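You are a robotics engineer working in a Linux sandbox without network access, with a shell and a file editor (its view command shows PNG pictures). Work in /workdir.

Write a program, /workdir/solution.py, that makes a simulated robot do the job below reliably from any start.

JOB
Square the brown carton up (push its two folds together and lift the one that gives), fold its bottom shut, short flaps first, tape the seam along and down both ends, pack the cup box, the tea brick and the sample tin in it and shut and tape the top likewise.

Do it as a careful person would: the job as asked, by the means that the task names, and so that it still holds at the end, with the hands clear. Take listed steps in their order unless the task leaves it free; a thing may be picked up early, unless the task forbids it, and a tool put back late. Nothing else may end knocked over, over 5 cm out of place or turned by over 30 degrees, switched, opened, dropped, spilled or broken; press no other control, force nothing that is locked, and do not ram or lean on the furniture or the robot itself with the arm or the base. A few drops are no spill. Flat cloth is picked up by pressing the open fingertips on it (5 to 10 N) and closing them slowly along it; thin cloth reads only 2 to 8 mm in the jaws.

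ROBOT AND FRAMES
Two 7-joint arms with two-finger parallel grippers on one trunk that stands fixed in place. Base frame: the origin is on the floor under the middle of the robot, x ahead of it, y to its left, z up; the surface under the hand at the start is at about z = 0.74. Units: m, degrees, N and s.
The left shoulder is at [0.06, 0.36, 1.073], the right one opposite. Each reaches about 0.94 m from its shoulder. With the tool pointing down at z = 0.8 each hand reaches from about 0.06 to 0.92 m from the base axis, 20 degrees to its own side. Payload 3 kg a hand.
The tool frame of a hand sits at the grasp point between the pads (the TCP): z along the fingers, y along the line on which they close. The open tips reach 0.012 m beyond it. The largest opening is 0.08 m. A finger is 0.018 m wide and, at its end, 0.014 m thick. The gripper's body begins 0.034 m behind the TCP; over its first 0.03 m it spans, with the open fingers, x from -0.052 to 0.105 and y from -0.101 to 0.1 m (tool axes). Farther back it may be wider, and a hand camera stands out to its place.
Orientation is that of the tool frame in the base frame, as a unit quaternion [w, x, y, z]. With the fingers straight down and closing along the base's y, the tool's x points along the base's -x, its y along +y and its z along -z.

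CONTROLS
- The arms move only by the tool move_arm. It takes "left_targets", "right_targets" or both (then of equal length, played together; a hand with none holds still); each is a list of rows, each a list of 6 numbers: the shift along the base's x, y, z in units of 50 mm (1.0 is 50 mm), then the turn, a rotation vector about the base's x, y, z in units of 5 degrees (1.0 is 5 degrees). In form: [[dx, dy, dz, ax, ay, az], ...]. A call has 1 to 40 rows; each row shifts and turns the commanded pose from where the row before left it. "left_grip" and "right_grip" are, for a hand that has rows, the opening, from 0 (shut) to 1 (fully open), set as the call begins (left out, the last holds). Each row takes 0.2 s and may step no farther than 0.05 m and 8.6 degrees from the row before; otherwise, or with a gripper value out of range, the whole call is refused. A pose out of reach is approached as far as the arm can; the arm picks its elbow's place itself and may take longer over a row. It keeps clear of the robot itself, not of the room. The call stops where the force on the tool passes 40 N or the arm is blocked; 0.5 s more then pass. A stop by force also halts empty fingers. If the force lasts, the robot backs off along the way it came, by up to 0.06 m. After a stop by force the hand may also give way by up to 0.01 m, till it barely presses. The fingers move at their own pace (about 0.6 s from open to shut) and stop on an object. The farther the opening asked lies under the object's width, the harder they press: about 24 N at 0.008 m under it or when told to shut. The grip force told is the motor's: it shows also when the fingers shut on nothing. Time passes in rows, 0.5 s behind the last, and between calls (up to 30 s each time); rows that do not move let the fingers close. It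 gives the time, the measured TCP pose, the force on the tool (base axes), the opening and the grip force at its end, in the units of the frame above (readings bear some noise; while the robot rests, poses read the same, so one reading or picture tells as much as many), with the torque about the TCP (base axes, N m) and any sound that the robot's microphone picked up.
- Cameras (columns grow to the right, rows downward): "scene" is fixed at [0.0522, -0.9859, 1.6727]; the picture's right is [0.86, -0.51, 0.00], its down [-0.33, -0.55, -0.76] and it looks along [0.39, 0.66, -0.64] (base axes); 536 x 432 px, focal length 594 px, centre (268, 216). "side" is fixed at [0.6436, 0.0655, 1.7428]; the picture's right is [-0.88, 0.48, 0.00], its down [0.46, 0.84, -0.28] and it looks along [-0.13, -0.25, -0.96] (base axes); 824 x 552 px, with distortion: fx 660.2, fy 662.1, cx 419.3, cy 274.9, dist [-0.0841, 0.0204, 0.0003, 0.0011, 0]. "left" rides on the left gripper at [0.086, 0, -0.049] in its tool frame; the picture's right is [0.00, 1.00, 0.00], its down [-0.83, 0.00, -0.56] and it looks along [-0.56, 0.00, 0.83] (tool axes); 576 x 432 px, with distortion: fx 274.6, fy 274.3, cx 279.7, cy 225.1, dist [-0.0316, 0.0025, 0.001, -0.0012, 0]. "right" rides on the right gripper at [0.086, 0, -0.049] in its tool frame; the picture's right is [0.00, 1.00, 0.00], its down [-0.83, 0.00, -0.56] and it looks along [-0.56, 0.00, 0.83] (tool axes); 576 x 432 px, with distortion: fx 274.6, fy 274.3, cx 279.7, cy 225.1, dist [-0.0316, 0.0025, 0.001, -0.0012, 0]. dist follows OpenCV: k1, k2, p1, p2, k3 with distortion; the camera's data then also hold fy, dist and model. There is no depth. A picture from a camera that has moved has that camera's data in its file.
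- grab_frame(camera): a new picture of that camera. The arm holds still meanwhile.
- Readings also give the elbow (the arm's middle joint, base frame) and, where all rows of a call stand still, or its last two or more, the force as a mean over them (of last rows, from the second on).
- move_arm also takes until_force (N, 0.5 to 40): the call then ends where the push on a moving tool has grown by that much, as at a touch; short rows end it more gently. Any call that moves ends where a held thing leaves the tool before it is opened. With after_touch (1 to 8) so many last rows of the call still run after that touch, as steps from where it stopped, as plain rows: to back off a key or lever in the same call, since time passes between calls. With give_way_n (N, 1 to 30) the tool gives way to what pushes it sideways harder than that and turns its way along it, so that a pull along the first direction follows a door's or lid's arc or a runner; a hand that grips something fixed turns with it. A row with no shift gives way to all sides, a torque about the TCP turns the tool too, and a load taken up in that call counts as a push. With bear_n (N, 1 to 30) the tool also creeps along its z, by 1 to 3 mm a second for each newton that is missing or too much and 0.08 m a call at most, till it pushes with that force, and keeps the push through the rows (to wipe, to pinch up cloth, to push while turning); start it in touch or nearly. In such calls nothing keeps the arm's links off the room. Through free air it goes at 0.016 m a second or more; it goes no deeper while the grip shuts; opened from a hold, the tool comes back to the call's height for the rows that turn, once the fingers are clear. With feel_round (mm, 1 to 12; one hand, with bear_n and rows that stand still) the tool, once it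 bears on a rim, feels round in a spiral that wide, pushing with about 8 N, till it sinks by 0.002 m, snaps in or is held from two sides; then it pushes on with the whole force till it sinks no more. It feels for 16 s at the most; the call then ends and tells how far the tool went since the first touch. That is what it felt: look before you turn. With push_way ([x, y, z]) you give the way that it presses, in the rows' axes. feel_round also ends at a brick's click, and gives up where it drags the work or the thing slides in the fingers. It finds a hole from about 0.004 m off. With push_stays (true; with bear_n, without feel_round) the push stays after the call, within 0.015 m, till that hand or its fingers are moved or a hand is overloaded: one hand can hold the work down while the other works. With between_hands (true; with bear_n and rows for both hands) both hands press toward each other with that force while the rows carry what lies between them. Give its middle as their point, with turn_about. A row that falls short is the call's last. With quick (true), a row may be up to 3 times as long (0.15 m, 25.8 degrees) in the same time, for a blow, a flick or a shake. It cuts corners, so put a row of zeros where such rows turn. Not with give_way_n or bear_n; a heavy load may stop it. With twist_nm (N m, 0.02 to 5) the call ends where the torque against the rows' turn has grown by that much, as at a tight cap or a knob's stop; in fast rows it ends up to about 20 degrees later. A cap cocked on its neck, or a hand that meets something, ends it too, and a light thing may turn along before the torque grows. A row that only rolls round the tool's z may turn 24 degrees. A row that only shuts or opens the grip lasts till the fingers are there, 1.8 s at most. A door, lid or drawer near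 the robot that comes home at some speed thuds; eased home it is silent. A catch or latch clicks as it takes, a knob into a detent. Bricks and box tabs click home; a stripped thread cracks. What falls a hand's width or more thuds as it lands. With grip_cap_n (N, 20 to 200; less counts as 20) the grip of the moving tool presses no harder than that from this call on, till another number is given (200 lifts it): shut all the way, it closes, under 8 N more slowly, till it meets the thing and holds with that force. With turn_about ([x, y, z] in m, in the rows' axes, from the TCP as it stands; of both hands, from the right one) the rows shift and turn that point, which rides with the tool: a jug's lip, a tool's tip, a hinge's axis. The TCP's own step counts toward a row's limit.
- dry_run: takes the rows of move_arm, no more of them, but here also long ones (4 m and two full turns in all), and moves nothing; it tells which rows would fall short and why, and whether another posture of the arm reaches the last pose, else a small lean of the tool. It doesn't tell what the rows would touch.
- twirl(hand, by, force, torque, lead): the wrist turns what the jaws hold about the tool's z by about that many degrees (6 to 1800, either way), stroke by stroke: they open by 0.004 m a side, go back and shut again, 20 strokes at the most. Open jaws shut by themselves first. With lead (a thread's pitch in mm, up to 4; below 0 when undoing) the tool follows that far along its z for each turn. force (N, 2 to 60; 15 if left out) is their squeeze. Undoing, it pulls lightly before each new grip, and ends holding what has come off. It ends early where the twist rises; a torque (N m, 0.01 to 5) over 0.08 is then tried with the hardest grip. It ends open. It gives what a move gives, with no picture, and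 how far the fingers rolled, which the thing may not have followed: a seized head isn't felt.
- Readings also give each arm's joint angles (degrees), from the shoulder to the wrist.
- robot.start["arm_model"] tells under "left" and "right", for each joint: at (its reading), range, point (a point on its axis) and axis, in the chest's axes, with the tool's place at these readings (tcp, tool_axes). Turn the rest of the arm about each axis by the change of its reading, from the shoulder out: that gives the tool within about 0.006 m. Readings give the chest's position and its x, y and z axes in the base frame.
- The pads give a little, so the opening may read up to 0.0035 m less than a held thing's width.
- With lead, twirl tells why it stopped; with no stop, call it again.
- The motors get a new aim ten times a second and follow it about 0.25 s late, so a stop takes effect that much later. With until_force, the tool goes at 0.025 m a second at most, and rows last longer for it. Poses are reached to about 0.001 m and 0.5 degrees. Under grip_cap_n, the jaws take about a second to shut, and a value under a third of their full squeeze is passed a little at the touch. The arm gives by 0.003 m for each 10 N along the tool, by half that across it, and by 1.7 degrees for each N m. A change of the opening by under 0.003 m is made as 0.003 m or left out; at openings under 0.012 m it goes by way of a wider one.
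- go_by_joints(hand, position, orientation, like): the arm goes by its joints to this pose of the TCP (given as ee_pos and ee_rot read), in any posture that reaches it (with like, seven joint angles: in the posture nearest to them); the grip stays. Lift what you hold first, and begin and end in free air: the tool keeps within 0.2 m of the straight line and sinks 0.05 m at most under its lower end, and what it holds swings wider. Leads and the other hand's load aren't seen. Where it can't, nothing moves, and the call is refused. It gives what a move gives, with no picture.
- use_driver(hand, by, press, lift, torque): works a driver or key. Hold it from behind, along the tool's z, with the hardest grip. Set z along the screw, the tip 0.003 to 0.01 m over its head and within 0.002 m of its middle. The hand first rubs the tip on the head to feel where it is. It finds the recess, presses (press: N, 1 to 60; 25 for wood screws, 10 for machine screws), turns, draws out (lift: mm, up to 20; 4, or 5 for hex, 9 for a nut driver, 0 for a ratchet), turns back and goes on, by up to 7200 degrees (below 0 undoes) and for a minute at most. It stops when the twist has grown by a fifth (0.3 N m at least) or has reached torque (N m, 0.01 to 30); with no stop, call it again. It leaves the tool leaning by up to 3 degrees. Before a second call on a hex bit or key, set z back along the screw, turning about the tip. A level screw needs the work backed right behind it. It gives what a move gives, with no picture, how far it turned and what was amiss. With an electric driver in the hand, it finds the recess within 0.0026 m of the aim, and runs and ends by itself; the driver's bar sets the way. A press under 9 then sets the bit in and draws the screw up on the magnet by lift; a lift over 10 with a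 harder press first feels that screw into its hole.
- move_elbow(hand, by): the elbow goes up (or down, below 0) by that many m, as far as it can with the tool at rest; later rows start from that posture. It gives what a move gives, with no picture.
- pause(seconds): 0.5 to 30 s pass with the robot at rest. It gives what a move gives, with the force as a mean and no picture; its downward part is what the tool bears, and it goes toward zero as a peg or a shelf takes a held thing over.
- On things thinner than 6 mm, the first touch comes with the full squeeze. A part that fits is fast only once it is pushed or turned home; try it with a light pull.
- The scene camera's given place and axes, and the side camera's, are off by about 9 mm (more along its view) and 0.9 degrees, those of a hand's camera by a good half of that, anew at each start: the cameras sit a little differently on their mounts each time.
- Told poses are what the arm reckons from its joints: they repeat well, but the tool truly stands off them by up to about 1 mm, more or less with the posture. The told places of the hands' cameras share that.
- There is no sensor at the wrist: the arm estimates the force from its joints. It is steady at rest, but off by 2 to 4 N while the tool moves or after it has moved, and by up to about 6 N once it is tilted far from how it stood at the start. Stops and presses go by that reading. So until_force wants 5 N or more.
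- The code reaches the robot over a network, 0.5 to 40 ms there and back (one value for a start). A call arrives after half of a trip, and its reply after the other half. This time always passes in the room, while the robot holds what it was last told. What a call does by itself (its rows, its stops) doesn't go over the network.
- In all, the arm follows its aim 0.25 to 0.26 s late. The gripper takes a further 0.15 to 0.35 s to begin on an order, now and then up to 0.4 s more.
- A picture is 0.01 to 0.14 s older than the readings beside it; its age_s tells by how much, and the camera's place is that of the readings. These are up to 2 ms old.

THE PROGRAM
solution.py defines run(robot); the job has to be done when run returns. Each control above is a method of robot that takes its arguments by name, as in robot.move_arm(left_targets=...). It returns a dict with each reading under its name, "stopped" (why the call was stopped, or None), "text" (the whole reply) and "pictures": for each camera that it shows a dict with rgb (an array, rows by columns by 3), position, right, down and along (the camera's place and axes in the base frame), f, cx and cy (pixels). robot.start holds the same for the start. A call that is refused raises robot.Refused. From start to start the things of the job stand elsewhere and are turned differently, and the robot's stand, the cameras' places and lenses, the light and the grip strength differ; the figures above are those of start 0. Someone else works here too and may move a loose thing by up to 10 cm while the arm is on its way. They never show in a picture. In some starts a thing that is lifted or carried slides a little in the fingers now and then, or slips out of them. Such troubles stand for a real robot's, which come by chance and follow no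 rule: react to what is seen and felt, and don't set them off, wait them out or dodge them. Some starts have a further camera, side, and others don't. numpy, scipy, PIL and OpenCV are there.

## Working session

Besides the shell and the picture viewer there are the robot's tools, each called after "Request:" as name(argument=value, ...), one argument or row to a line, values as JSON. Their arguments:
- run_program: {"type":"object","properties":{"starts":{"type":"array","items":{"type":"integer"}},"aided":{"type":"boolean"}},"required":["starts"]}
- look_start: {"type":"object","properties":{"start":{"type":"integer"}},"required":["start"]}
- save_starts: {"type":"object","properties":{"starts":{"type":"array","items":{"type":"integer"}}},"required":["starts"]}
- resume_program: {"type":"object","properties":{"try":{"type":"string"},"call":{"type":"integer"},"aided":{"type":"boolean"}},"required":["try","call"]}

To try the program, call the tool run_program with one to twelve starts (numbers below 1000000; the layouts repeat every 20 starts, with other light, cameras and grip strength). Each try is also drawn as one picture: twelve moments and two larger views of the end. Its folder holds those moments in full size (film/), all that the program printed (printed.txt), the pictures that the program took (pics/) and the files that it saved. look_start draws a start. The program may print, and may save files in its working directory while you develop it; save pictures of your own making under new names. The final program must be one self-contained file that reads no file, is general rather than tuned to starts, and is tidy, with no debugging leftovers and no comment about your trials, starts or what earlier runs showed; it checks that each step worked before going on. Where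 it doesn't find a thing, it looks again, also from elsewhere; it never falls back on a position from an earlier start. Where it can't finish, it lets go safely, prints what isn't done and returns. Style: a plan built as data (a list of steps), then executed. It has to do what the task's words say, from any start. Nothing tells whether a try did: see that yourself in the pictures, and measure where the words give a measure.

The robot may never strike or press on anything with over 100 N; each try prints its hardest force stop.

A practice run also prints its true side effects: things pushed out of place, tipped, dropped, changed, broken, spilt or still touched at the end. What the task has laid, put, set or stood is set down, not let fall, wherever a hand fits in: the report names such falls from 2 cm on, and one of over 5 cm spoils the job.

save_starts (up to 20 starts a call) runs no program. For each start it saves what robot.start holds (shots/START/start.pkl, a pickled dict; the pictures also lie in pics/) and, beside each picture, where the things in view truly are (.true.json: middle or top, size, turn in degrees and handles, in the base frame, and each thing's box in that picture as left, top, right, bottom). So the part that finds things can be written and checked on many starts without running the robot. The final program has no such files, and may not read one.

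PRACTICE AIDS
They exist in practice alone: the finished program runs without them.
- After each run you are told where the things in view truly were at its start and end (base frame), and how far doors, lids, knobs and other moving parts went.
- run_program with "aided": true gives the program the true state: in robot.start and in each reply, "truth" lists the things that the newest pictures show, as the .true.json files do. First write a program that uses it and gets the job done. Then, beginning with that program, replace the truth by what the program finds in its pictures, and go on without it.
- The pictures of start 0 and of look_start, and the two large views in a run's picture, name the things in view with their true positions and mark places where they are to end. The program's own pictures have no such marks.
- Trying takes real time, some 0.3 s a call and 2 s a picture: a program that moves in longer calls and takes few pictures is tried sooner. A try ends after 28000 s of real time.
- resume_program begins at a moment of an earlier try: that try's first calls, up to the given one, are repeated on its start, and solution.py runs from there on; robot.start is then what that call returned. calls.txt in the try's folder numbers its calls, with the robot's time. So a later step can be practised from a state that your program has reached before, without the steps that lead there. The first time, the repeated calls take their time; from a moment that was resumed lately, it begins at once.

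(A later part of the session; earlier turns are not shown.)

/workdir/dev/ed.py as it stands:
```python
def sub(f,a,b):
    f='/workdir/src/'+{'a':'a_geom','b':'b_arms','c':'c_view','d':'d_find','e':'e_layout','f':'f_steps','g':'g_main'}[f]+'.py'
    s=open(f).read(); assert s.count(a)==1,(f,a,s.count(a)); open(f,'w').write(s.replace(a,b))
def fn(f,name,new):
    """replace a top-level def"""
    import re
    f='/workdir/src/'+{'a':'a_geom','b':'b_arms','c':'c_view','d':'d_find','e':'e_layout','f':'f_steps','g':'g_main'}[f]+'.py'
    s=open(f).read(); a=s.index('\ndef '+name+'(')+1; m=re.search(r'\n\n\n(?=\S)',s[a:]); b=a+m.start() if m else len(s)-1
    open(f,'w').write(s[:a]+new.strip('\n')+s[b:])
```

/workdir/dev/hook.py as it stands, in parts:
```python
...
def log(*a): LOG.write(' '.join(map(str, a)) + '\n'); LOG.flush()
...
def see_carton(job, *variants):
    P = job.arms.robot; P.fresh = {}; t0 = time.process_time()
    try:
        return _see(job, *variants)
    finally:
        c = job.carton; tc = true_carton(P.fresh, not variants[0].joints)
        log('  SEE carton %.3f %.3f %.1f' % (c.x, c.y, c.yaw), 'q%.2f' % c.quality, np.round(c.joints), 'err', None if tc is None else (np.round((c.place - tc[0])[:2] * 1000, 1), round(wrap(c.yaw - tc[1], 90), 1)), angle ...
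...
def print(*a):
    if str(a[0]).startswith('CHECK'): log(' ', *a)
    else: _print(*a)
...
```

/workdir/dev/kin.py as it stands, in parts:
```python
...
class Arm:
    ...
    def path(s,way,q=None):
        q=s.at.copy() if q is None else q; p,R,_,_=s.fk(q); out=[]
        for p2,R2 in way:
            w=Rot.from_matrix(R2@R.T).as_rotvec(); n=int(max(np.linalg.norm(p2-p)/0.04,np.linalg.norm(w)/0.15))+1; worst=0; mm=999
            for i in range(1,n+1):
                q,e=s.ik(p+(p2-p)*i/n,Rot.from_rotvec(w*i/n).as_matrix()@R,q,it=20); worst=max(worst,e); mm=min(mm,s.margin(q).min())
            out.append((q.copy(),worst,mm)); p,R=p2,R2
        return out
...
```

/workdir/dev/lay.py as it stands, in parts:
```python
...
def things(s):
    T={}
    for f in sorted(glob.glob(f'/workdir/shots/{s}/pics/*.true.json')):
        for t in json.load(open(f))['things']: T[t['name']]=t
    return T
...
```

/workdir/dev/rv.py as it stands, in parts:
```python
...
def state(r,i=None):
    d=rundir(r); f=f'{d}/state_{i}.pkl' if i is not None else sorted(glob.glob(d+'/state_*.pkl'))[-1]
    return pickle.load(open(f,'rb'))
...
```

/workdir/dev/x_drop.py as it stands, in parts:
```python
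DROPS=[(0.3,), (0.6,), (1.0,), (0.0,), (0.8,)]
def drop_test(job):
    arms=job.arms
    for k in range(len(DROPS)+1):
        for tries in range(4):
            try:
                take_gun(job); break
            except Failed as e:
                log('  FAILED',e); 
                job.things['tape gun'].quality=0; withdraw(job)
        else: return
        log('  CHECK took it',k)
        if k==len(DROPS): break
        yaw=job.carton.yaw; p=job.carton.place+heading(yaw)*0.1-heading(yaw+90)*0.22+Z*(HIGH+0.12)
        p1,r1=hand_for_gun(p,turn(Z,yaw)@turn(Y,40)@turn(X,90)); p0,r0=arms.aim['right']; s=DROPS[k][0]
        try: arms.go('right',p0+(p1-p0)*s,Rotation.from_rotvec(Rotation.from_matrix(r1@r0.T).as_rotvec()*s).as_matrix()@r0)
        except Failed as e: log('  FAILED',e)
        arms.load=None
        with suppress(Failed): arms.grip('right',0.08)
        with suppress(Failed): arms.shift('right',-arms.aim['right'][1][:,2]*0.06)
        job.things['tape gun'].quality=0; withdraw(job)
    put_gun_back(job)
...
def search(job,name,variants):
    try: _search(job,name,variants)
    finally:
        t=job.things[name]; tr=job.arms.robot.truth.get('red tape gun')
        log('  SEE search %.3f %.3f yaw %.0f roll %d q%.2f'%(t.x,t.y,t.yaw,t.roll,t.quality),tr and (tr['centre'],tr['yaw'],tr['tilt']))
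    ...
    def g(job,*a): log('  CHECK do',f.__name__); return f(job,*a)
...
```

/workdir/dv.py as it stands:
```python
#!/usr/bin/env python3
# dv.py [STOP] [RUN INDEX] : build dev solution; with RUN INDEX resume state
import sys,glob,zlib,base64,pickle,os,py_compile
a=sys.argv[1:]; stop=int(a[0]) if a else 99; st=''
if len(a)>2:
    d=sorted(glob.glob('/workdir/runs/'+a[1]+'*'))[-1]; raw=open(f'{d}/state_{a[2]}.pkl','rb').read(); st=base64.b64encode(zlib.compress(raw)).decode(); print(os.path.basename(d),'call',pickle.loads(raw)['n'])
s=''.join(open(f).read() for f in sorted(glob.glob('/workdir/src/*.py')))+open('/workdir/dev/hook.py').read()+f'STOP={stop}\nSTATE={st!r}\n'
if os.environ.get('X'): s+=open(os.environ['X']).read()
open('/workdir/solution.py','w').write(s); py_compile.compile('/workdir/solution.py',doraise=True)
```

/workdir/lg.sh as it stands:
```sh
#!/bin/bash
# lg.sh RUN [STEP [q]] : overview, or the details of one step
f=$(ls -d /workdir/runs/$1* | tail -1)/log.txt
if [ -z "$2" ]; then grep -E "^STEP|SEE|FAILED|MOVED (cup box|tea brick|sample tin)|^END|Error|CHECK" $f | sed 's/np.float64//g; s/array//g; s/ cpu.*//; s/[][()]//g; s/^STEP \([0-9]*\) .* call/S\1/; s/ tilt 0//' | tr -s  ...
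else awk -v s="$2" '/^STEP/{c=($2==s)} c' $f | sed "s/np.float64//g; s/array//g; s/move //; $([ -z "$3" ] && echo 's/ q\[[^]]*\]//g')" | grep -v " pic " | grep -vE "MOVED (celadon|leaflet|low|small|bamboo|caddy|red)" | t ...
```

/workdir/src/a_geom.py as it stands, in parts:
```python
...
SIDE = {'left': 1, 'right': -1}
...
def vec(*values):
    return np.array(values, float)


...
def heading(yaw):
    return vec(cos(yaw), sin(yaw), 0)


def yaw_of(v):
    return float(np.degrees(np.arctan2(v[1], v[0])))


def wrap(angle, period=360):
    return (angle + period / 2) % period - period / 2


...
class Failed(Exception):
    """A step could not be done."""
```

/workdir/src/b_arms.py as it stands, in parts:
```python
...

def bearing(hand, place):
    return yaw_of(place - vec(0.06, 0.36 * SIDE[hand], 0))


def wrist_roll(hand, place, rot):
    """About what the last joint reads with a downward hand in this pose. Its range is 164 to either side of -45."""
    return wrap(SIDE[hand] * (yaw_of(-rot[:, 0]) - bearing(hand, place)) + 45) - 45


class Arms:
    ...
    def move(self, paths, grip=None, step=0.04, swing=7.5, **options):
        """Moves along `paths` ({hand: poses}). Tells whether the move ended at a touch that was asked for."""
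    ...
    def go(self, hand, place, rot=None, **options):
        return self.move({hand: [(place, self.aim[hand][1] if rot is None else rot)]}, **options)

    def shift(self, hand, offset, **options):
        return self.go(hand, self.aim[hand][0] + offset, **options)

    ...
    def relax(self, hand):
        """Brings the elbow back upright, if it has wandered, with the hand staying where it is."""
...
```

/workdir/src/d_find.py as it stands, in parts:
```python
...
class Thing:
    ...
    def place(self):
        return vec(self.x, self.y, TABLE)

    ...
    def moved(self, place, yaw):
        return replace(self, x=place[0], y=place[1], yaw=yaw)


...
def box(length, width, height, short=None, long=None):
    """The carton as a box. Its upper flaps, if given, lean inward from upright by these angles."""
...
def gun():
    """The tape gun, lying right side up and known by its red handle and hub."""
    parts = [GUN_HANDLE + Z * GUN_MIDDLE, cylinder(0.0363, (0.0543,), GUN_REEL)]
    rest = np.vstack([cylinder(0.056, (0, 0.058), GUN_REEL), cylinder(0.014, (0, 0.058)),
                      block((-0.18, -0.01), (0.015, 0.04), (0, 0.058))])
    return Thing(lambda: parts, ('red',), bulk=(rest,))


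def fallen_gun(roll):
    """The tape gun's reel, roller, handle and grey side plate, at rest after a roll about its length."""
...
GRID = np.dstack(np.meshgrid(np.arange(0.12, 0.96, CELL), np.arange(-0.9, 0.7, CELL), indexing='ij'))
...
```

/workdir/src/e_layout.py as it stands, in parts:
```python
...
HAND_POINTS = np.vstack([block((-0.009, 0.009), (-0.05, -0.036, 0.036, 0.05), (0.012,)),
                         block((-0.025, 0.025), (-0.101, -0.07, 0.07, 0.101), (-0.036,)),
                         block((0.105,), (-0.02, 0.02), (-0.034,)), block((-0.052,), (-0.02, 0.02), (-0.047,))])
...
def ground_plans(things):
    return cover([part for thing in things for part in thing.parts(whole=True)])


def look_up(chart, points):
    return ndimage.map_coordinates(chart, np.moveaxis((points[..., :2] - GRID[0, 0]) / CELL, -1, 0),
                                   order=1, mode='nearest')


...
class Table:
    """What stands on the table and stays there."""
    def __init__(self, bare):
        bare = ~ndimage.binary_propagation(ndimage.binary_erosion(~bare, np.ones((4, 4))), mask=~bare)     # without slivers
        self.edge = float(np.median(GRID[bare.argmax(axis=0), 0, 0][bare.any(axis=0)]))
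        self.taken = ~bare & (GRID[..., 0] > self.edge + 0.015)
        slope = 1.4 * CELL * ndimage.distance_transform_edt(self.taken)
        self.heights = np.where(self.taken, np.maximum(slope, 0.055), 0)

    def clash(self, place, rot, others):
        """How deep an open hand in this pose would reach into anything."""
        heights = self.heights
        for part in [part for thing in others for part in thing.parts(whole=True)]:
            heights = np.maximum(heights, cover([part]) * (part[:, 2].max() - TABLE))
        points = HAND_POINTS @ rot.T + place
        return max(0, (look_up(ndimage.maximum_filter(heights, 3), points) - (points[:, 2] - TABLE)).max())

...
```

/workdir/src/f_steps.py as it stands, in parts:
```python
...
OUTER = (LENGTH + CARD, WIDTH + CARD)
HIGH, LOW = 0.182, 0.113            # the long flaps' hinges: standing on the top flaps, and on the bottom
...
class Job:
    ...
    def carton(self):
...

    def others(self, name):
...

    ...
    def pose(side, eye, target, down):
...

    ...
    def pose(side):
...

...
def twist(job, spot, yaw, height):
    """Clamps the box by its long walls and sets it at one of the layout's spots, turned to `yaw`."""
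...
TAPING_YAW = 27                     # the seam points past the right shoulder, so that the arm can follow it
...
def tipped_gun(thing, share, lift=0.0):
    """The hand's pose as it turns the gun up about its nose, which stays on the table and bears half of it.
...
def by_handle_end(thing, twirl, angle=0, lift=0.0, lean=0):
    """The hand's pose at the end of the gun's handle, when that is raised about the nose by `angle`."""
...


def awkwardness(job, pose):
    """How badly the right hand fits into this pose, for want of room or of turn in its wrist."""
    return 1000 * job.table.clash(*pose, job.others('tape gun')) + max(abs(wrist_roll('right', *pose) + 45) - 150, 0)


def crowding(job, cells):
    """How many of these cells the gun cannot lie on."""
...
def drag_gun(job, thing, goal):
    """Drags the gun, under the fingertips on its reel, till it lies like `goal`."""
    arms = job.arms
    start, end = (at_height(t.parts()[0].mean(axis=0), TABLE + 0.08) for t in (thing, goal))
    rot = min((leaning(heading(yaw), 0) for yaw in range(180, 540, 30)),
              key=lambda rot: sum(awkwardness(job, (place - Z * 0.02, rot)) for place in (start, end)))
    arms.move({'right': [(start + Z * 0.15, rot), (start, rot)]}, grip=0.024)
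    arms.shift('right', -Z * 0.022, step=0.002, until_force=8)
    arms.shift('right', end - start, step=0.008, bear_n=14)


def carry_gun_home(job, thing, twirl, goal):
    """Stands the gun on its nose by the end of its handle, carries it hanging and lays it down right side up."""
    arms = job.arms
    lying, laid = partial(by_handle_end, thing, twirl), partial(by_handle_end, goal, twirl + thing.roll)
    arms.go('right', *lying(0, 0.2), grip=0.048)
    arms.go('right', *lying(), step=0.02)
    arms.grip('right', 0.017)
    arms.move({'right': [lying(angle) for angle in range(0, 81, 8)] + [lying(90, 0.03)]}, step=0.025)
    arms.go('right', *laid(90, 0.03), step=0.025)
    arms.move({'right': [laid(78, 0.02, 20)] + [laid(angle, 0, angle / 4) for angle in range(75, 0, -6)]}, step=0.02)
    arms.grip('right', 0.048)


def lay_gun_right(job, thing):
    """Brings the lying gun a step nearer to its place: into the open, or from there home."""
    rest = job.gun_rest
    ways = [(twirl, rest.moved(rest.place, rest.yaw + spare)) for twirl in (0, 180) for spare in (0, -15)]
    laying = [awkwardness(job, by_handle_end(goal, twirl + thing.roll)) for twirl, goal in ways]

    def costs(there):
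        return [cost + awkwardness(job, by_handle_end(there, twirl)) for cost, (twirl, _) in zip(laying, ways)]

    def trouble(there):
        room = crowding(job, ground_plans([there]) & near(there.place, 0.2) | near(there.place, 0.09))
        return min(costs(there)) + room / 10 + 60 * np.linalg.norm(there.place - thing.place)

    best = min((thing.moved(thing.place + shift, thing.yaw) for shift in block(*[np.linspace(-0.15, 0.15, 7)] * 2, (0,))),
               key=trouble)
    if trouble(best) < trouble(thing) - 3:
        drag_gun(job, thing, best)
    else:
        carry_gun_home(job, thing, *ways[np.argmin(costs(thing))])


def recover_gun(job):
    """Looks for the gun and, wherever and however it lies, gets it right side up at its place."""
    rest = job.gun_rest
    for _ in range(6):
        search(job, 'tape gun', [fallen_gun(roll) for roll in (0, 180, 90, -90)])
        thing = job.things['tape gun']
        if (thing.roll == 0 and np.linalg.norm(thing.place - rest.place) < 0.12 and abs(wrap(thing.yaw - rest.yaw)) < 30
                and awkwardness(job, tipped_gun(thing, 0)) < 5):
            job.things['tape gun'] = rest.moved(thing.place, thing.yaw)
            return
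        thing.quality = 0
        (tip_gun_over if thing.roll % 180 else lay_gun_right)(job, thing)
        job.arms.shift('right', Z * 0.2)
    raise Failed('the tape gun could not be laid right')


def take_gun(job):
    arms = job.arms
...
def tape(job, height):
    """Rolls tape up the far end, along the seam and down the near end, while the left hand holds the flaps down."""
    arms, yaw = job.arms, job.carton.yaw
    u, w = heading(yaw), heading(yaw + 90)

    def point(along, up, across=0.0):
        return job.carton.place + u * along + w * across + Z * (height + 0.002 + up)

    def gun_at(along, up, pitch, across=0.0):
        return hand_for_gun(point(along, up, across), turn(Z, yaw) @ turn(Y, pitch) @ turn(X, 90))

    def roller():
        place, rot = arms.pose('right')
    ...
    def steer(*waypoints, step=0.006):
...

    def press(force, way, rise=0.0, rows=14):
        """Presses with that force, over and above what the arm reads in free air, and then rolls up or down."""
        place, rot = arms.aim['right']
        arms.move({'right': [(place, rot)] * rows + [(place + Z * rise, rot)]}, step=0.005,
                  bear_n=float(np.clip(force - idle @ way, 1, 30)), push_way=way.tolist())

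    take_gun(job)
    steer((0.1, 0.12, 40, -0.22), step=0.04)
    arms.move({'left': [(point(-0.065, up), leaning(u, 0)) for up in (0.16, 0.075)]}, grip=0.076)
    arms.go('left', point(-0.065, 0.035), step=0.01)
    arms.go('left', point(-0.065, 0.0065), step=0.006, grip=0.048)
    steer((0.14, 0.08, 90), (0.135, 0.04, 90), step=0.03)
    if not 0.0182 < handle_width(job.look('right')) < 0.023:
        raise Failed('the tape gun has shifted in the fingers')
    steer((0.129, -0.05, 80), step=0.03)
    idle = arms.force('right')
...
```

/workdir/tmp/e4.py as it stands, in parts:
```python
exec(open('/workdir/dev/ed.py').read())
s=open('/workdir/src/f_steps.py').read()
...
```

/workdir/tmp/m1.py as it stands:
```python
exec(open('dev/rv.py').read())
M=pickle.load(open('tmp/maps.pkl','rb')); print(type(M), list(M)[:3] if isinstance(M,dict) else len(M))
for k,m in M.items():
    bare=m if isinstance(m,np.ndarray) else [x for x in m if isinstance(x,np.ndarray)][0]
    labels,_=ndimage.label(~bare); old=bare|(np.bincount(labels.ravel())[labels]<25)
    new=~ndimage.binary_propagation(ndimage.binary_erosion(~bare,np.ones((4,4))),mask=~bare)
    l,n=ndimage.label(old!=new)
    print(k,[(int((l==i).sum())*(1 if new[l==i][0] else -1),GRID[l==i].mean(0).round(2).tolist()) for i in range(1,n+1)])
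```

Request:
resume_program(
  try="063_start43",
  call=143,
  aided=true,
)

```text
start 43: the program ran to its end; ended at 486 s after 154 calls; force stops 0; side effects: none; picture: runs/066_start43/film.png
truly, at the start (base frame, m): brown carton middle [0.537, 0.001, 0.742], turned -110.0 degrees; cup box middle [0.384, 0.186, 0.762], turned 69.0 degrees; brown carton inside top [0.491, 0.018, 0.813], turned -110.0 degrees; tea brick middle [0.489, 0.195, 0.753], turned -63.0 degrees; sample tin middle [0.638, 0.195, 0.762], turned 50.0 degrees; small caddy middle [0.523, 0.415, 0.765], turned 90.0 degrees; celadon strainer middle [0.605, 0.445, 0.752], turned 90.0 degrees; caddy stopper middle [0.523, 0.49, 0.751], turned 90.0 degrees; celadon cup middle [0.445, 0.47, 0.755], turned 90.0 degrees; celadon pitcher middle [0.605, 0.54, 0.766], turned -90.0 degrees; bamboo scoop middle [0.673, 0.49, 0.747], turned -90.0 degrees; clay lid rest middle [0.37, 0.425, 0.753], turned 90.0 degrees; celadon cup middle [0.445, 0.55, 0.755], turned 90.0 degrees; brown carton back top flap middle [0.575, -0.162, 0.751], turned to 0.0 degrees (shut 90.0, open 0.0); brown carton back wall middle [0.489, -0.13, 0.751], turned to 178.0 degrees (shut 90.0, open 0.0); brown carton front top flap middle [0.623, -0.031, 0.742], turned to 0.0 degrees (shut 90.0, open 0.0)
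truly, at the end (base frame, m): brown carton middle [0.45, -0.118, 0.866], turned 14.0 degrees; cup box middle [0.385, 0.293, 0.762], turned 0.0 degrees; brown carton inside top [0.433, -0.048, 0.916], turned 14.0 degrees; tea brick middle [0.572, 0.313, 0.753], turned -90.0 degrees; sample tin middle [0.719, 0.188, 0.762], turned 110.0 degrees; brown carton front bottom flap middle [0.443, -0.091, 0.945], turned to 49.6 degrees (shut 90.0, open 0.0); brown carton left bottom flap middle [0.372, -0.065, 0.918], turned to 90.7 degrees (shut 90.0, open 0.0); red tape gun middle [0.444, -0.32, 0.769], turned 5.0 degrees; brown carton left wall middle [0.337, -0.072, 0.866], turned to 87.2 degrees (shut 90.0, open 0.0); brown carton back bottom flap middle [0.428, -0.003, 0.945], turned to 50.5 degrees (shut 90.0, open 0.0); brown carton front top flap middle [0.45, -0.117, 0.775], turned to 0.9 degrees (shut 90.0, open 0.0); brown carton left top flap middle [0.337, -0.072, 0.779], turned to 0.0 degrees (shut 90.0, open 0.0); brown carton right bottom flap middle [0.5, -0.029, 0.918], turned to 90.4 degrees (shut 90.0, open 0.0); brown carton back wall middle [0.421, 0.023, 0.866], turned to 92.8 degrees (shut 90.0, open 0.0); low tasting cup middle [0.48, -0.61, 0.754], turned 90.0 degrees; brown carton right wall middle [0.534, -0.022, 0.866], turned to 87.2 degrees (shut 90.0, open 0.0)
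truly, parts that move: brown carton back top flap turns from 90 (shut) to 0 (open) degrees: 0 at the start, 0 to 0.3 on the way, 0.3 at the end; brown carton back wall turns from 90 (shut) to 0 (open) degrees: 178 at the start, 92.3 to 178 on the way, 92.8 at the end; brown carton front top flap turns from 90 (shut) to 0 (open) degrees: 0 at the start, 0 to 0.9 on the way, 0.9 at the end; brown carton front bottom flap turns from 90 (shut) to 0 (open) degrees: 49.8 at the start, 49.6 to 49.8 on the way, 49.6 at the end; brown carton back bottom flap turns from 90 (shut) to 0 (open) degrees: 50.6 at the start, 50.4 to 53.6 on the way, 50.5 at the end; brown carton right bottom flap turns from 90 (shut) to 0 (open) degrees: 90.5 at the start, 90.4 to 90.5 on the way, 90.4 at the end; brown carton left bottom flap turns from 90 (shut) to 0 (open) degrees: 90.7 at the start, 90.7 to 90.7 on the way, 90.7 at the end; brown carton right wall turns from 90 (shut) to 0 (open) degrees: 87.3 at the start, 87.2 to 87.7 on the way, 87.2 at the end
All steps are done.
```

```bash
cd /workdir; ./lg.sh 066 9 | grep -E "SEE search|CHECK|FAILED|Error|END" | cut -c1-150 | head -70
```

```text
 CHECK took it 0
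 SEE search 0.613 -0.337 yaw 339 roll 0 q0.70 ([0.496, -0.239, 0.769], -21.0, 0)
 CHECK took it 1
 SEE search 0.546 -0.124 yaw 240 roll 0 q0.92 ([0.662, -0.026, 0.769], -120.0, 0)
 CHECK do drag_gun
 FAILED the right hand fell short of its aim
 SEE search 0.499 -0.169 yaw 240 roll 0 q0.81 ([0.615, -0.073, 0.769], -120.0, 0)
 CHECK do carry_gun_home
 SEE search 0.638 -0.360 yaw 5 roll 0 q0.65 ([0.49, -0.32, 0.769], 5.0, 0)
 CHECK do drag_gun
 SEE search 0.591 -0.360 yaw 5 roll 0 q0.67 ([0.444, -0.32, 0.769], 5.0, 0)
 CHECK do carry_gun_home
 FAILED the right hand fell short of its aim
 SEE search 0.591 -0.359 yaw 5 roll 0 q0.68 ([0.444, -0.32, 0.769], 5.0, 0)
 CHECK do carry_gun_home
 FAILED the right hand fell short of its aim
 SEE search 0.591 -0.361 yaw 4 roll 0 q0.65 ([0.444, -0.32, 0.769], 5.0, 0)
 CHECK do carry_gun_home
 FAILED the right hand fell short of its aim
END call 297 486.1 bbf=50 fbf=49 lbf=90 rbf=90 rw=87
```

```bash
cd /workdir && ./lg.sh 066 9 q | grep -vE "^ \.[0-9]+ [0-9]+s l.* g80 " | cut -c1-170 | sed -n '20,75p'
```

```text
 .172 285s r[ 0.448 -0.238 1.002] F[-3 0 -1] g80 q[ 0 -12 13 141 12 64 27] 
 .173 286s r[ 0.448 -0.239 0.831] F[-1 1 -1] g80 q[ 1 10 14 146 10 37 26] 
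 locate red 0.6107 -0.3374 339.1 q0.91 []
 SEE tape gun q0.91 err [ 0.7 -0.5] 0.1 tilt 0
 .175 288s r[ 0.447 -0.238 0.831] F[ 0 1 -1] g48 q[ 1 10 14 147 11 36 26] 
 .176 289s r[ 0.446 -0.238 0.771] F[-1 1 -2] g48 q[ 0 21 14 145 7 28 28] 
 .177 291s r[ 0.447 -0.238 0.771] F[-2 1 -2] g22 q[ 0 21 14 145 8 28 28] GUN[ 1 0 -2] tilt0/0 G26
 .178 292s paus l[0.64 0.261 1.101] F[0 0 2] g80 q[ 19 2 -6 113 -14 59 -116] r[ 0.447 -0.238 0.771] F[-2 1 -2] g22 q[ 0 21 14 145 8 28 28] GUN[ 1 0 -2] tilt0/0 G26
 .179 296s r[ 0.468 -0.267 0.874] F[-6 -3 -6] g22 q[-38 23 25 139 64 74 -35] GUN[ 0 1 -3] tilt67/67 G26
 .180 297s r[ 0.476 -0.284 0.932] F[-5 -2 -6] g22 q[-47 24 27 141 74 90 -40] GUN[ 0 1 -3] tilt88/87 G26
 CHECK took it 1
 .181 298s r[ 0.531 -0.251 1.087] F[-6 -3 -7] g22 q[-42 21 32 118 64 110 -10] GUN[ 0 1 -4] tilt88/87 G26
 .182 300s r[ 0.531 -0.251 1.087] F[-5 -2 -1] g80 q[-42 21 32 118 64 110 -10] thud 
 .183 301s r[ 0.551 -0.307 1.079] F[-5 0 -3] g80 q[-44 27 29 110 59 113 -8] 
 .186 305s r[ 0.551 -0.307 1.079] F[-5 0 -3] g80 q[-44 27 29 111 59 114 -8] 
 .187 306s r[ 0.552 -0.307 1.2 ] F[-4 -2 -1] g80 q[-46 16 30 108 68 121 3] 
 locate red or tape 0.5459 -0.1242 239.8 q0.92 []
 SEE search 0.546 -0.124 yaw 240 roll 0 q0.92 ([0.662, -0.026, 0.769], -120.0, 0)
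 CHECK do drag_gun
 .200 325s r[ 0.649 -0.062 0.822] F[ 0 0 -1] g24 q[ 1 43 28 100 -28 44 -77] GUN[-35 -46 -58] tilt0/14 G0
 .201 327s r[ 0.65 -0.063 0.81 ] F[ 1 1 -1] g24 q[ 2 44 28 100 -28 43 -76] row 10 (right hand): the force on the tool changed by as mu GUN[-31 -45 -46] tilt0/14 G0
 .202 329s r[ 0.603 -0.11 0.81 ] F[ 1 6 14] g25 q[ -4 36 28 116 -29 34 -76] GUN[-32 -48 -46] tilt0/15 G3
 .203 331s r[ 0.599 -0.114 1.002] F[-2 1 0] g24 q[-13 15 40 114 -12 55 -88] GUN[ -79 -50 -232] tilt0/14 G0
 FAILED the right hand fell short of its aim
 .206 334s r[ 0.599 -0.114 1.002] F[-3 1 0] g36 q[-13 15 40 114 -12 55 -88] 
 .207 336s r[ 0.598 -0.114 1.122] F[-1 1 -1] g36 q[-14 8 41 104 -5 71 -92] 
 locate red or tape 0.4988 -0.1694 239.6 q0.81 []
 SEE search 0.499 -0.169 yaw 240 roll 0 q0.81 ([0.615, -0.073, 0.769], -120.0, 0)
 CHECK do carry_gun_home
 .220 355s r[0.669 0.057 0.974] F[-2 1 0] g48 q[ 10 46 37 73 -28 70 -192] 
 .221 357s r[0.669 0.058 0.774] F[0 3 0] g48 q[ 13 62 31 73 -34 54 -189] bbf=53 
 .222 359s r[0.67 0.056 0.774] F[0 2 0] g22 q[ 13 62 31 73 -34 54 -189] GUN[ 88 2 -41] tilt0/15 G15
 .223 364s r[ 0.527 -0.185 1.065] F[ 0 2 -5] g22 q[ -85 24 111 127 -25 64 -200] bbf=50 GUN[ -55 0 -142] tilt75/14 G16
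 .224 371s r[ 0.63 -0.322 1.064] F[-2 0 -4] g22 q[-108 -12 108 114 14 63 -11] GUN[ -58 1 -142] tilt76/15 G16
 .225 378s r[ 0.35 -0.349 0.788] F[-1 1 -1] g22 q[-83 -35 110 165 89 32 -62] GUN[ 87 1 -54] tilt2/16 G15
 .226 380s r[ 0.35 -0.349 0.788] F[-1 1 -1] g48 q[-83 -35 110 165 88 32 -62] 
 .227 382s r[ 0.35 -0.349 0.988] F[0 1 0] g48 q[-45 -62 51 167 47 70 -40] 
 locate red or tape 0.6375 -0.3596 4.6 q0.65 []
 SEE search 0.638 -0.360 yaw 5 roll 0 q0.65 ([0.49, -0.32, 0.769], 5.0, 0)
 CHECK do drag_gun
 .240 402s r[ 0.525 -0.303 0.819] F[-1 3 -1] g24 q[-118 -26 131 140 43 29 -23] GUN[-92 -33 -39] tilt0/15 G0
 .241 404s r[ 0.525 -0.303 0.811] F[-1 2 0] g24 q[-120 -27 133 140 45 28 -24] row 7 (right hand): the force on the tool changed by as muc GUN[-90 -34 -32] tilt0/15 G0
 .242 406s r[ 0.479 -0.303 0.811] F[ 4 2 15] g24 q[-114 -22 130 148 46 23 -24] GUN[-90 -34 -31] tilt0/15 G0
 .243 408s r[ 0.475 -0.304 1.005] F[0 1 0] g24 q[-49 -30 56 146 30 56 -15] GUN[-137 -32 -220] tilt0/15 G0
 locate red or tape 0.5912 -0.3595 4.6 q0.67 []
 SEE search 0.591 -0.360 yaw 5 roll 0 q0.67 ([0.444, -0.32, 0.769], 5.0, 0)
 CHECK do carry_gun_home
 .256 427s r[ 0.306 -0.35 0.968] F[0 1 1] g48 q[-42 -73 53 174 52 78 -42] 
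 .257 428s r[ 0.308 -0.35 0.919] F[-2 2 0] g48 q[-55 -99 77 174 78 101 -54] 
 FAILED the right hand fell short of its aim
 .260 432s r[ 0.308 -0.35 0.919] F[-2 2 0] g60 q[-55 -99 77 174 78 101 -54] 
 .261 433s r[ 0.308 -0.351 1.039] F[-2 1 -2] g60 q[-54 -84 47 165 47 95 -49] 
 locate red or tape 0.5912 -0.3592 4.7 q0.68 []
 SEE search 0.591 -0.359 yaw 5 roll 0 q0.68 ([0.444, -0.32, 0.769], 5.0, 0)
 CHECK do carry_gun_home
 .274 453s r[ 0.309 -0.35 0.973] F[-1 2 -1] g48 q[-47 -80 57 172 56 84 -45] 
```

View /workdir/runs/066_start43/film.png

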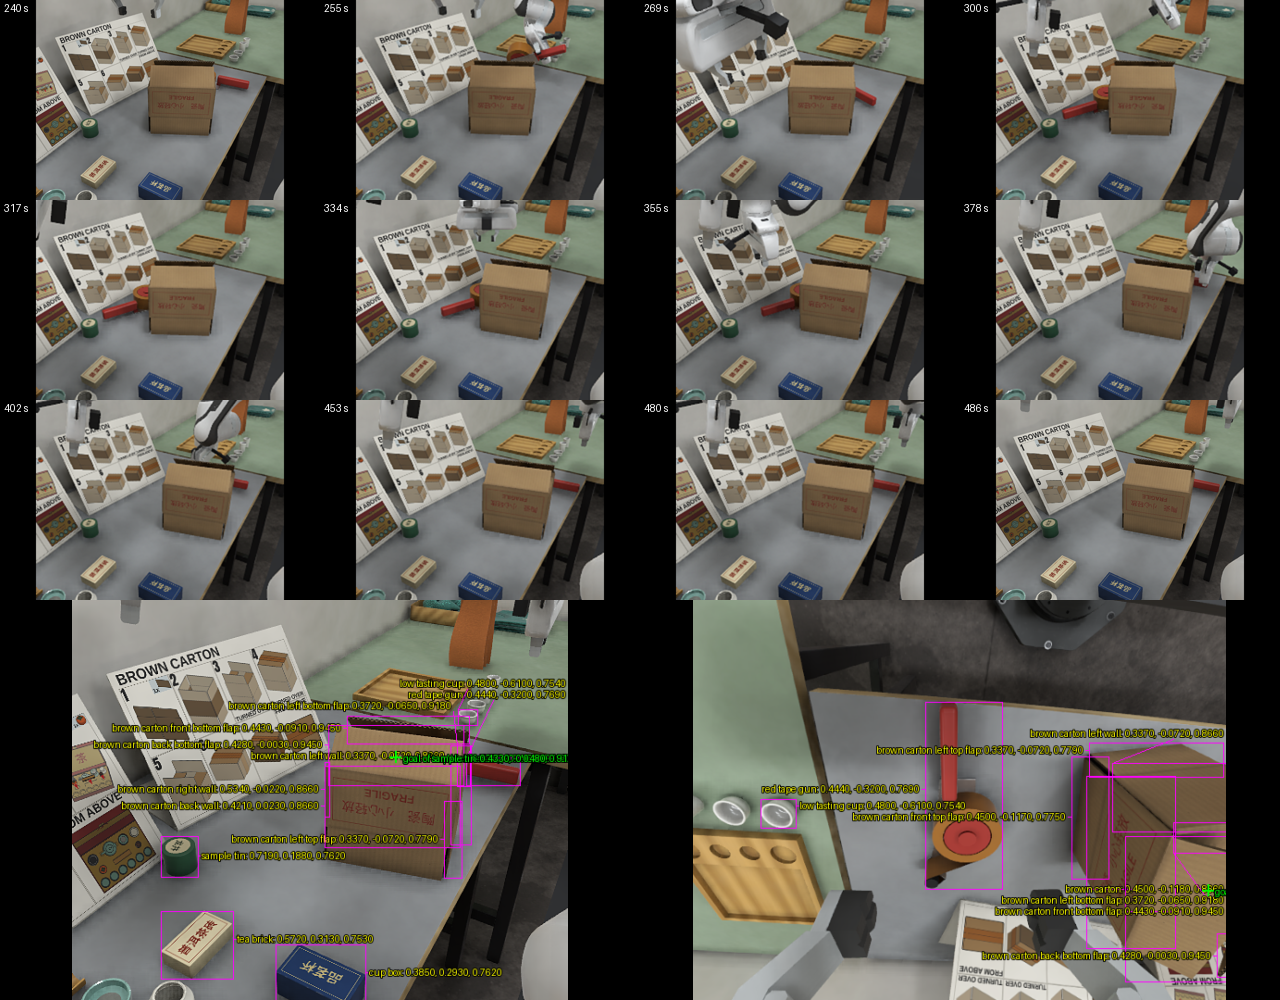

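```bash
cd /workdir && cat > tmp/g5.py <<'E'
exec(open('dev/rv.py').read())
S=state('063_start43',9); T=Table(~S['table']['taken'] & (GRID[...,0]>=S['table']['edge']))
c=S['things']['carton']; carton=box(*OUTER,HIGH,long=50).moved(c[:2],c[2])
th=fallen_gun(0).moved((.6375,-.3596),4.6); p=tipped_gun(th,0)
print(T.edge,S['table']['edge'],T.clash(*p,[carton]),T.clash(*p,[]),wrist_roll('right',*p))
pts=HAND_POINTS@p[1].T+p[0]; np.set_printoptions(precision=3); print(pts[look_up(ndimage.maximum_filter(T.heights,3),pts)>0])
cv2.imwrite('tmp/t.png',cv2.resize(np.hstack([T.taken,S['table']['taken']]).astype(np.uint8)*200,None,fx=1.5,fy=1.5,interpolation=0))
for r in glob.glob('runs/063*')+glob.glob('runs/05[0-9]*'):
    try: g=state(os.path.basename(r),1)['things']['tape gun']
    except Exception: continue
    e=by_handle_end(gun().moved(g[:2],g[2]),0)[0]; print(os.path.basename(r),e[:2],round(g[2]),'%.3f'%np.hypot(*(e[:2]-(.06,-.36))))
E
python3 tmp/g5.py
```

```text
0.30000000000000016 0.30000000000000016 0.03992048132139142 0.03992048132139142 -1.7560629592573207
[[ 0.457 -0.376  0.755]
 [ 0.44  -0.378  0.76 ]
 [ 0.358 -0.368  0.829]]
063_start45 [ 0.332 -0.308] 354 0.277
063_start47 [ 0.417 -0.502] 7 0.384
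063_start43 [ 0.351 -0.352] 5 0.291
063_start49 [ 0.49  -0.472] 11 0.444
063_start50 [ 0.382 -0.628] 5 0.419
063_start42 [ 0.426 -0.589] 11 0.432
063_start40 [ 0.318 -0.578] 5 0.338
063_start52 [ 0.415 -0.494] 24 0.379
050_start33 [ 0.326 -0.663] 5 0.403
052_start26 [ 0.319 -0.557] 2 0.325
058_start26 [ 0.318 -0.556] 2 0.324
058_start28 [ 0.339 -0.424] 0 0.286
058_start21 [ 0.413 -0.376] 348 0.354
054_start26 [ 0.32  -0.557] 2 0.326
054_start21 [ 0.414 -0.376] 348 0.354
052_start35 [ 0.434 -0.374] -1 0.374
050_start23 [ 0.35  -0.352] 5 0.290
054_start31 [ 0.331 -0.619] 10 0.375
050_start31 [ 0.331 -0.621] 10 0.376
050_start28 [ 0.338 -0.424] 0 0.285
050_start38 [ 0.356 -0.578] 6 0.368
050_start35 [ 0.434 -0.374] -1 0.374
058_start31 [ 0.33 -0.62] 11 0.375
050_start20 [ 0.318 -0.578] 5 0.338
050_start26 [ 0.319 -0.557] 2 0.325
054_start28 [ 0.338 -0.424] 0 0.285
```

View /workdir/tmp/t.png

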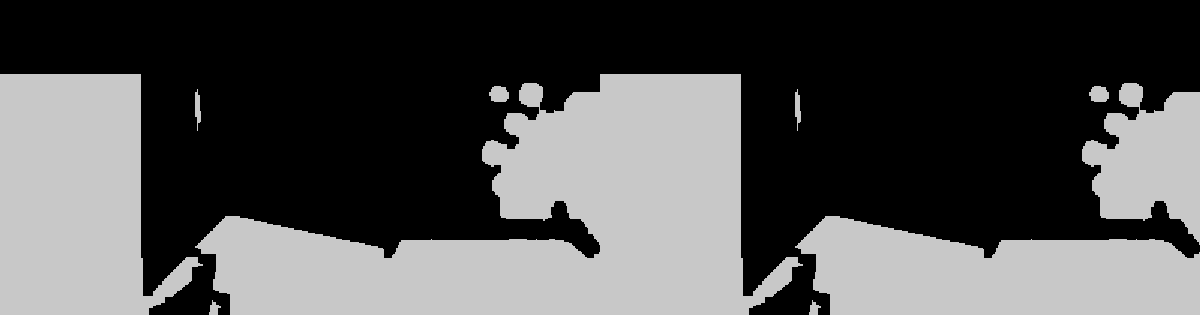

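```bash
cd /workdir && sed -i 's/np.ones((4,4))/np.ones((5,5))/' tmp/m1.py && python3 tmp/m1.py | grep -v "\[\]$" && python3 - <<'E'
exec(open('/workdir/dev/ed.py').read())
sub('e','np.ones((4, 4))), mask=~bare)     # without slivers','np.ones((5, 5))), mask=~bare)     # without shadows\' edges')
sub('b','''def bearing(hand, place):
    return yaw_of(place - vec(0.06, 0.36 * SIDE[hand], 0))
''','''def shoulder(hand):
    return vec(0.06, 0.36 * SIDE[hand], 1.073)


def bearing(hand, place):
    return yaw_of(place - shoulder(hand))
''')
fn('f','awkwardness','''def awkwardness(job, pose):
    """How badly the right hand fits into this pose, for want of room, of turn in its wrist or of bend in its elbow."""
    cramped = max(0.295 - np.linalg.norm(pose[0] - 0.21 * pose[1][:, 2] - shoulder('right')), 0)
    twisted = max(abs(wrist_roll('right', *pose) + 45) - 150, 0)
    return 1000 * (job.table.clash(*pose, job.others('tape gun')) + cramped) + twisted
''')
sub('f','''    arms.shift('right', end - start, step=0.008, bear_n=14)''','''    arms.move({'right': [(arms.aim['right'][0] + way - Z * 0.004, rot) for way in (0, end - start)]}, step=0.008)''')
sub('f','''    ways = [(twirl, rest.moved(rest.place, rest.yaw + spare)) for twirl in (0, 180) for spare in (0, -15)]
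    laying = [awkwardness(job, by_handle_end(goal, twirl + thing.roll)) for twirl, goal in ways]
''','''    ways = [(twirl, rest.moved(rest.place + X * ahead, rest.yaw - askew))
            for twirl in (0, 180) for ahead in (0, 0.025) for askew in (0, 15)]
    laying = [awkwardness(job, by_handle_end(goal, twirl + thing.roll)) + crowding(job, ground_plans([goal])) / 3
              for twirl, goal in ways]
''')
fn('f','recover_gun','''def recover_gun(job):
    """Looks for the gun and, wherever and however it lies, gets it right side up at its place."""
    rest = job.gun_rest
    for _ in range(6):
        see_carton(job, job.carton)
        search(job, 'tape gun', [fallen_gun(roll) for roll in (0, 180, 90, -90)])
        job.arms.relax('right')
        thing = job.things['tape gun']
        if (thing.roll == 0 and np.linalg.norm(thing.place - rest.place) < 0.12 and abs(wrap(thing.yaw - rest.yaw)) < 30
                and awkwardness(job, tipped_gun(thing, 0)) < awkwardness(job, tipped_gun(rest, 0)) + 5):
            job.things['tape gun'] = rest.moved(thing.place, thing.yaw)
            return
        thing.quality = 0
        (tip_gun_over if thing.roll % 180 else lay_gun_right)(job, thing)
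        job.arms.shift('right', Z * 0.25)
    raise Failed('the tape gun could not be laid right')
''')
sub('f','''    arms.go('right', *lying(0, 0.2), grip=0.048)
    arms.go('right', *lying(), step=0.02)''','''    arms.go('right', *lying(0, 0.25), grip=0.048)
    arms.relax('right')
    arms.go('right', *lying(), step=0.02)''')
sub('f','''    arms, yaw = job.arms, job.carton.yaw
    u, w = heading(yaw), heading(yaw + 90)
''','''    if job.things['tape gun'].quality == 0:
        recover_gun(job)
    if np.linalg.norm(job.carton.place - job.layout.taping) > 0.02 or abs(wrap(job.carton.yaw - TAPING_YAW)) > 6:
        twist(job, 'taping', TAPING_YAW, height)
        see_carton(job, job.carton)
    take_gun(job)
    arms, yaw = job.arms, job.carton.yaw
    u, w = heading(yaw), heading(yaw + 90)
''')
sub('f','''    take_gun(job)
    steer((0.1, 0.12, 40, -0.22), step=0.04)''','''    steer((0.1, 0.12, 40, -0.22), step=0.04)''')
s=open('dev/x_drop.py').read()
s=s.replace('''                take_gun(job); break''','''                if job.things['tape gun'].quality == 0: recover_gun(job)
                if np.linalg.norm(job.carton.place - job.layout.taping) > 0.02 or abs(wrap(job.carton.yaw - TAPING_YAW)) > 6:
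                    log('  CHECK do twist'); twist(job, 'taping', TAPING_YAW, HIGH); see_carton(job, job.carton)
                take_gun(job); break''').replace('[(0.3,), (0.6,), (1.0,), (0.0,), (0.8,)]','[(0.35,), (1.0,), (0.0,), (0.8,), (0.15,), (0.55,)]')
open('dev/x_drop.py','w').write(s)
E
X=dev/x_drop.py ./dv.py 10 063_start43 9
```

```text
<class 'dict'> [20, 21, 22]
23 [(67, [0.4, -0.37]), (27, [0.78, -0.38]), (64, [0.85, -0.44])]
25 [(44, [0.38, -0.34])]
28 [(38, [0.39, -0.45])]
30 [(33, [0.65, -0.37])]
35 [(58, [0.48, -0.4])]
37 [(75, [0.71, -0.61])]
063_start43 call 143
```

Request:
resume_program(
  try="063_start43",
  call=143,
  aided=true,
)

```text
start 43: the program ran to its end; ended at 1015 s after 502 calls; force stops 4, the hardest at 55 N; side effects: none; picture: runs/067_start43/film.png
truly, at the start (base frame, m): brown carton middle [0.537, 0.001, 0.742], turned -110.0 degrees; cup box middle [0.384, 0.186, 0.762], turned 69.0 degrees; brown carton inside top [0.491, 0.018, 0.813], turned -110.0 degrees; tea brick middle [0.489, 0.195, 0.753], turned -63.0 degrees; sample tin middle [0.638, 0.195, 0.762], turned 50.0 degrees; small caddy middle [0.523, 0.415, 0.765], turned 90.0 degrees; celadon strainer middle [0.605, 0.445, 0.752], turned 90.0 degrees; caddy stopper middle [0.523, 0.49, 0.751], turned 90.0 degrees; celadon cup middle [0.445, 0.47, 0.755], turned 90.0 degrees; celadon pitcher middle [0.605, 0.54, 0.766], turned -90.0 degrees; bamboo scoop middle [0.673, 0.49, 0.747], turned -90.0 degrees; clay lid rest middle [0.37, 0.425, 0.753], turned 90.0 degrees; celadon cup middle [0.445, 0.55, 0.755], turned 90.0 degrees; brown carton back top flap middle [0.575, -0.162, 0.751], turned to 0.0 degrees (shut 90.0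, open 0.0); brown carton back wall middle [0.489, -0.13, 0.751], turned to 178.0 degrees (shut 90.0, open 0.0); brown carton front top flap middle [0.623, -0.031, 0.742], turned to 0.0 degrees (shut 90.0, open 0.0)
truly, at the end (base frame, m): brown carton middle [0.505, -0.075, 0.866], turned 34.0 degrees; cup box middle [0.385, 0.293, 0.762], turned 0.0 degrees; tea brick middle [0.572, 0.313, 0.753], turned -90.0 degrees; sample tin middle [0.719, 0.188, 0.762], turned 110.0 degrees; brown carton front bottom flap middle [0.489, -0.052, 0.945], turned to 50.6 degrees (shut 90.0, open 0.0); brown carton right bottom flap middle [0.522, 0.025, 0.918], turned to 90.4 degrees (shut 90.0, open 0.0); brown carton left bottom flap middle [0.413, -0.051, 0.918], turned to 90.6 degrees (shut 90.0, open 0.0); brown carton back bottom flap middle [0.446, 0.026, 0.945], turned to 50.3 degrees (shut 90.0, open 0.0); brown carton right wall middle [0.552, 0.043, 0.866], turned to 87.2 degrees (shut 90.0, open 0.0); brown carton left wall middle [0.383, -0.069, 0.866], turned to 87.2 degrees (shut 90.0, open 0.0); red tape gun middle [0.604, -0.093, 0.789], turned -115.0 degrees; brown carton back wall middle [0.431, 0.048, 0.866], turned to 92.8 degrees (shut 90.0, open 0.0); brown carton front top flap middle [0.504, -0.074, 0.775], turned to 0.7 degrees (shut 90.0, open 0.0); brown carton right top flap middle [0.552, 0.043, 0.779], turned to 0.2 degrees (shut 90.0, open 0.0); brown carton left top flap middle [0.383, -0.069, 0.779], turned to 0.0 degrees (shut 90.0, open 0.0); brown carton back top flap middle [0.431, 0.048, 0.775], turned to 1.3 degrees (shut 90.0, open 0.0)
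truly, parts that move: brown carton back top flap turns from 90 (shut) to 0 (open) degrees: 0 at the start, -0.1 to 1.3 on the way, 1.3 at the end; brown carton back wall turns from 90 (shut) to 0 (open) degrees: 178 at the start, 92.5 to 178 on the way, 92.8 at the end; brown carton front top flap turns from 90 (shut) to 0 (open) degrees: 0 at the start, 0 to 2.4 on the way, 0.7 at the end; brown carton front bottom flap turns from 90 (shut) to 0 (open) degrees: 49.8 at the start, 49.6 to 87.5 on the way, 50.6 at the end; brown carton back bottom flap turns from 90 (shut) to 0 (open) degrees: 50.6 at the start, 50.3 to 50.6 on the way, 50.3 at the end; brown carton right bottom flap turns from 90 (shut) to 0 (open) degrees: 90.5 at the start, 90.4 to 90.5 on the way, 90.4 at the end; brown carton left bottom flap turns from 90 (shut) to 0 (open) degrees: 90.7 at the start, 90.6 to 90.7 on the way, 90.6 at the end; brown carton right wall turns from 90 (shut) to 0 (open) degrees: 87.3 at the start, 87.2 to 87.5 on the way, 87.2 at the end
All steps are done.
```

```bash
cd /workdir; ./lg.sh 067 9 | grep -E "SEE search|CHECK|FAILED|Error|END" | cut -c1-150 | head -70
```

```text
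 CHECK took it 0
 SEE search 0.765 -0.412 yaw 299 roll 180 q0.72 ([0.649, -0.313, 0.767], -62.0, 176)
 CHECK do drag_gun
 SEE search 0.667 -0.412 yaw 297 roll 180 q0.60 ([0.555, -0.308, 0.767], -65.0, 176)
 CHECK do carry_gun_home
 SEE search 0.649 -0.368 yaw 6 roll 0 q0.74 ([0.501, -0.33, 0.769], 5.0, 0)
 CHECK took it 1
 SEE search 0.737 -0.177 yaw 284 roll 180 q0.81 ([0.65, -0.051, 0.767], -77.0, 176)
 CHECK do drag_gun
 SEE search 0.689 -0.044 yaw 279 roll 180 q0.64 ([0.615, 0.09, 0.767], -83.0, 176)
 CHECK do drag_gun
 SEE search 0.635 -0.041 yaw 276 roll 180 q0.64 ([0.57, 0.095, 0.767], -83.0, 176)
 CHECK do carry_gun_home
 FAILED the right hand fell short of its aim
 SEE search 0.636 -0.040 yaw 277 roll 180 q0.60 ([0.57, 0.095, 0.767], -83.0, 176)
 CHECK do carry_gun_home
 FAILED the right hand fell short of its aim
 SEE search 0.636 -0.041 yaw 277 roll 180 q0.70 ([0.57, 0.095, 0.767], -83.0, 176)
 CHECK do carry_gun_home
 SEE search 0.648 -0.368 yaw 6 roll 0 q0.77 ([0.499, -0.331, 0.769], 6.0, 0)
 CHECK do twist
 CHECK took it 2
 SEE search 0.627 -0.368 yaw 185 roll -90 q0.73 ([0.738, -0.358, 0.789], -175.0, 90)
 CHECK do tip_gun_over
 SEE search 0.627 -0.368 yaw 185 roll -90 q0.00 ([0.774, -0.471, 0.767], 177.0, 176)
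 FAILED the tape gun was not found
 SEE search 0.630 -0.516 yaw 177 roll 180 q0.66 ([0.774, -0.471, 0.767], 177.0, 176)
 CHECK do drag_gun
 SEE search 0.494 -0.475 yaw 179 roll 180 q0.72 ([0.637, -0.424, 0.769], 179.0, 179)
 CHECK do drag_gun
 SEE search 0.398 -0.425 yaw 179 roll 180 q0.52 ([0.542, -0.377, 0.767], 178.0, 176)
 CHECK do carry_gun_home
 FAILED the right hand fell short of its aim
 SEE search 0.645 -0.354 yaw 14 roll 0 q0.74 ([0.494, -0.34, 0.769], 14.0, 0)
 CHECK took it 3
 SEE search 0.688 -0.224 yaw 264 roll -90 q0.73 ([0.695, -0.111, 0.789], -97.0, 90)
 CHECK do tip_gun_over
 SEE search 0.614 -0.213 yaw 254 roll -90 q0.87 ([0.645, -0.104, 0.789], -107.0, 90)
 CHECK do tip_gun_over
 SEE search 0.555 -0.194 yaw 244 roll -90 q0.83 ([0.604, -0.093, 0.789], -115.0, 90)
 CHECK do tip_gun_over
 FAILED stopped in row 12 (right hand): the force on the tool passed its limit at 51 N (the readings are from after the stop); the commanded pose is n
 SEE search 0.555 -0.194 yaw 244 roll -90 q0.79 ([0.604, -0.093, 0.789], -115.0, 90)
 CHECK do tip_gun_over
 FAILED stopped in row 11 (right hand): the force on the tool passed its limit at 55 N (the readings are from after the stop); the commanded pose is n
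 SEE search 0.555 -0.194 yaw 244 roll -90 q0.84 ([0.604, -0.093, 0.789], -115.0, 90)
 CHECK do tip_gun_over
 FAILED stopped in row 12 (right hand): the force on the tool passed its limit at 53 N (the readings are from after the stop); the commanded pose is n
 SEE search 0.555 -0.194 yaw 244 roll -90 q0.83 ([0.604, -0.093, 0.789], -115.0, 90)
 CHECK do tip_gun_over
 FAILED stopped in row 12 (right hand): the force on the tool passed its limit at 54 N (the readings are from after the stop); the commanded pose is n
END call 645 1015.1 bbf=50 fbf=50 lbf=90 rbf=90 rw=87
```

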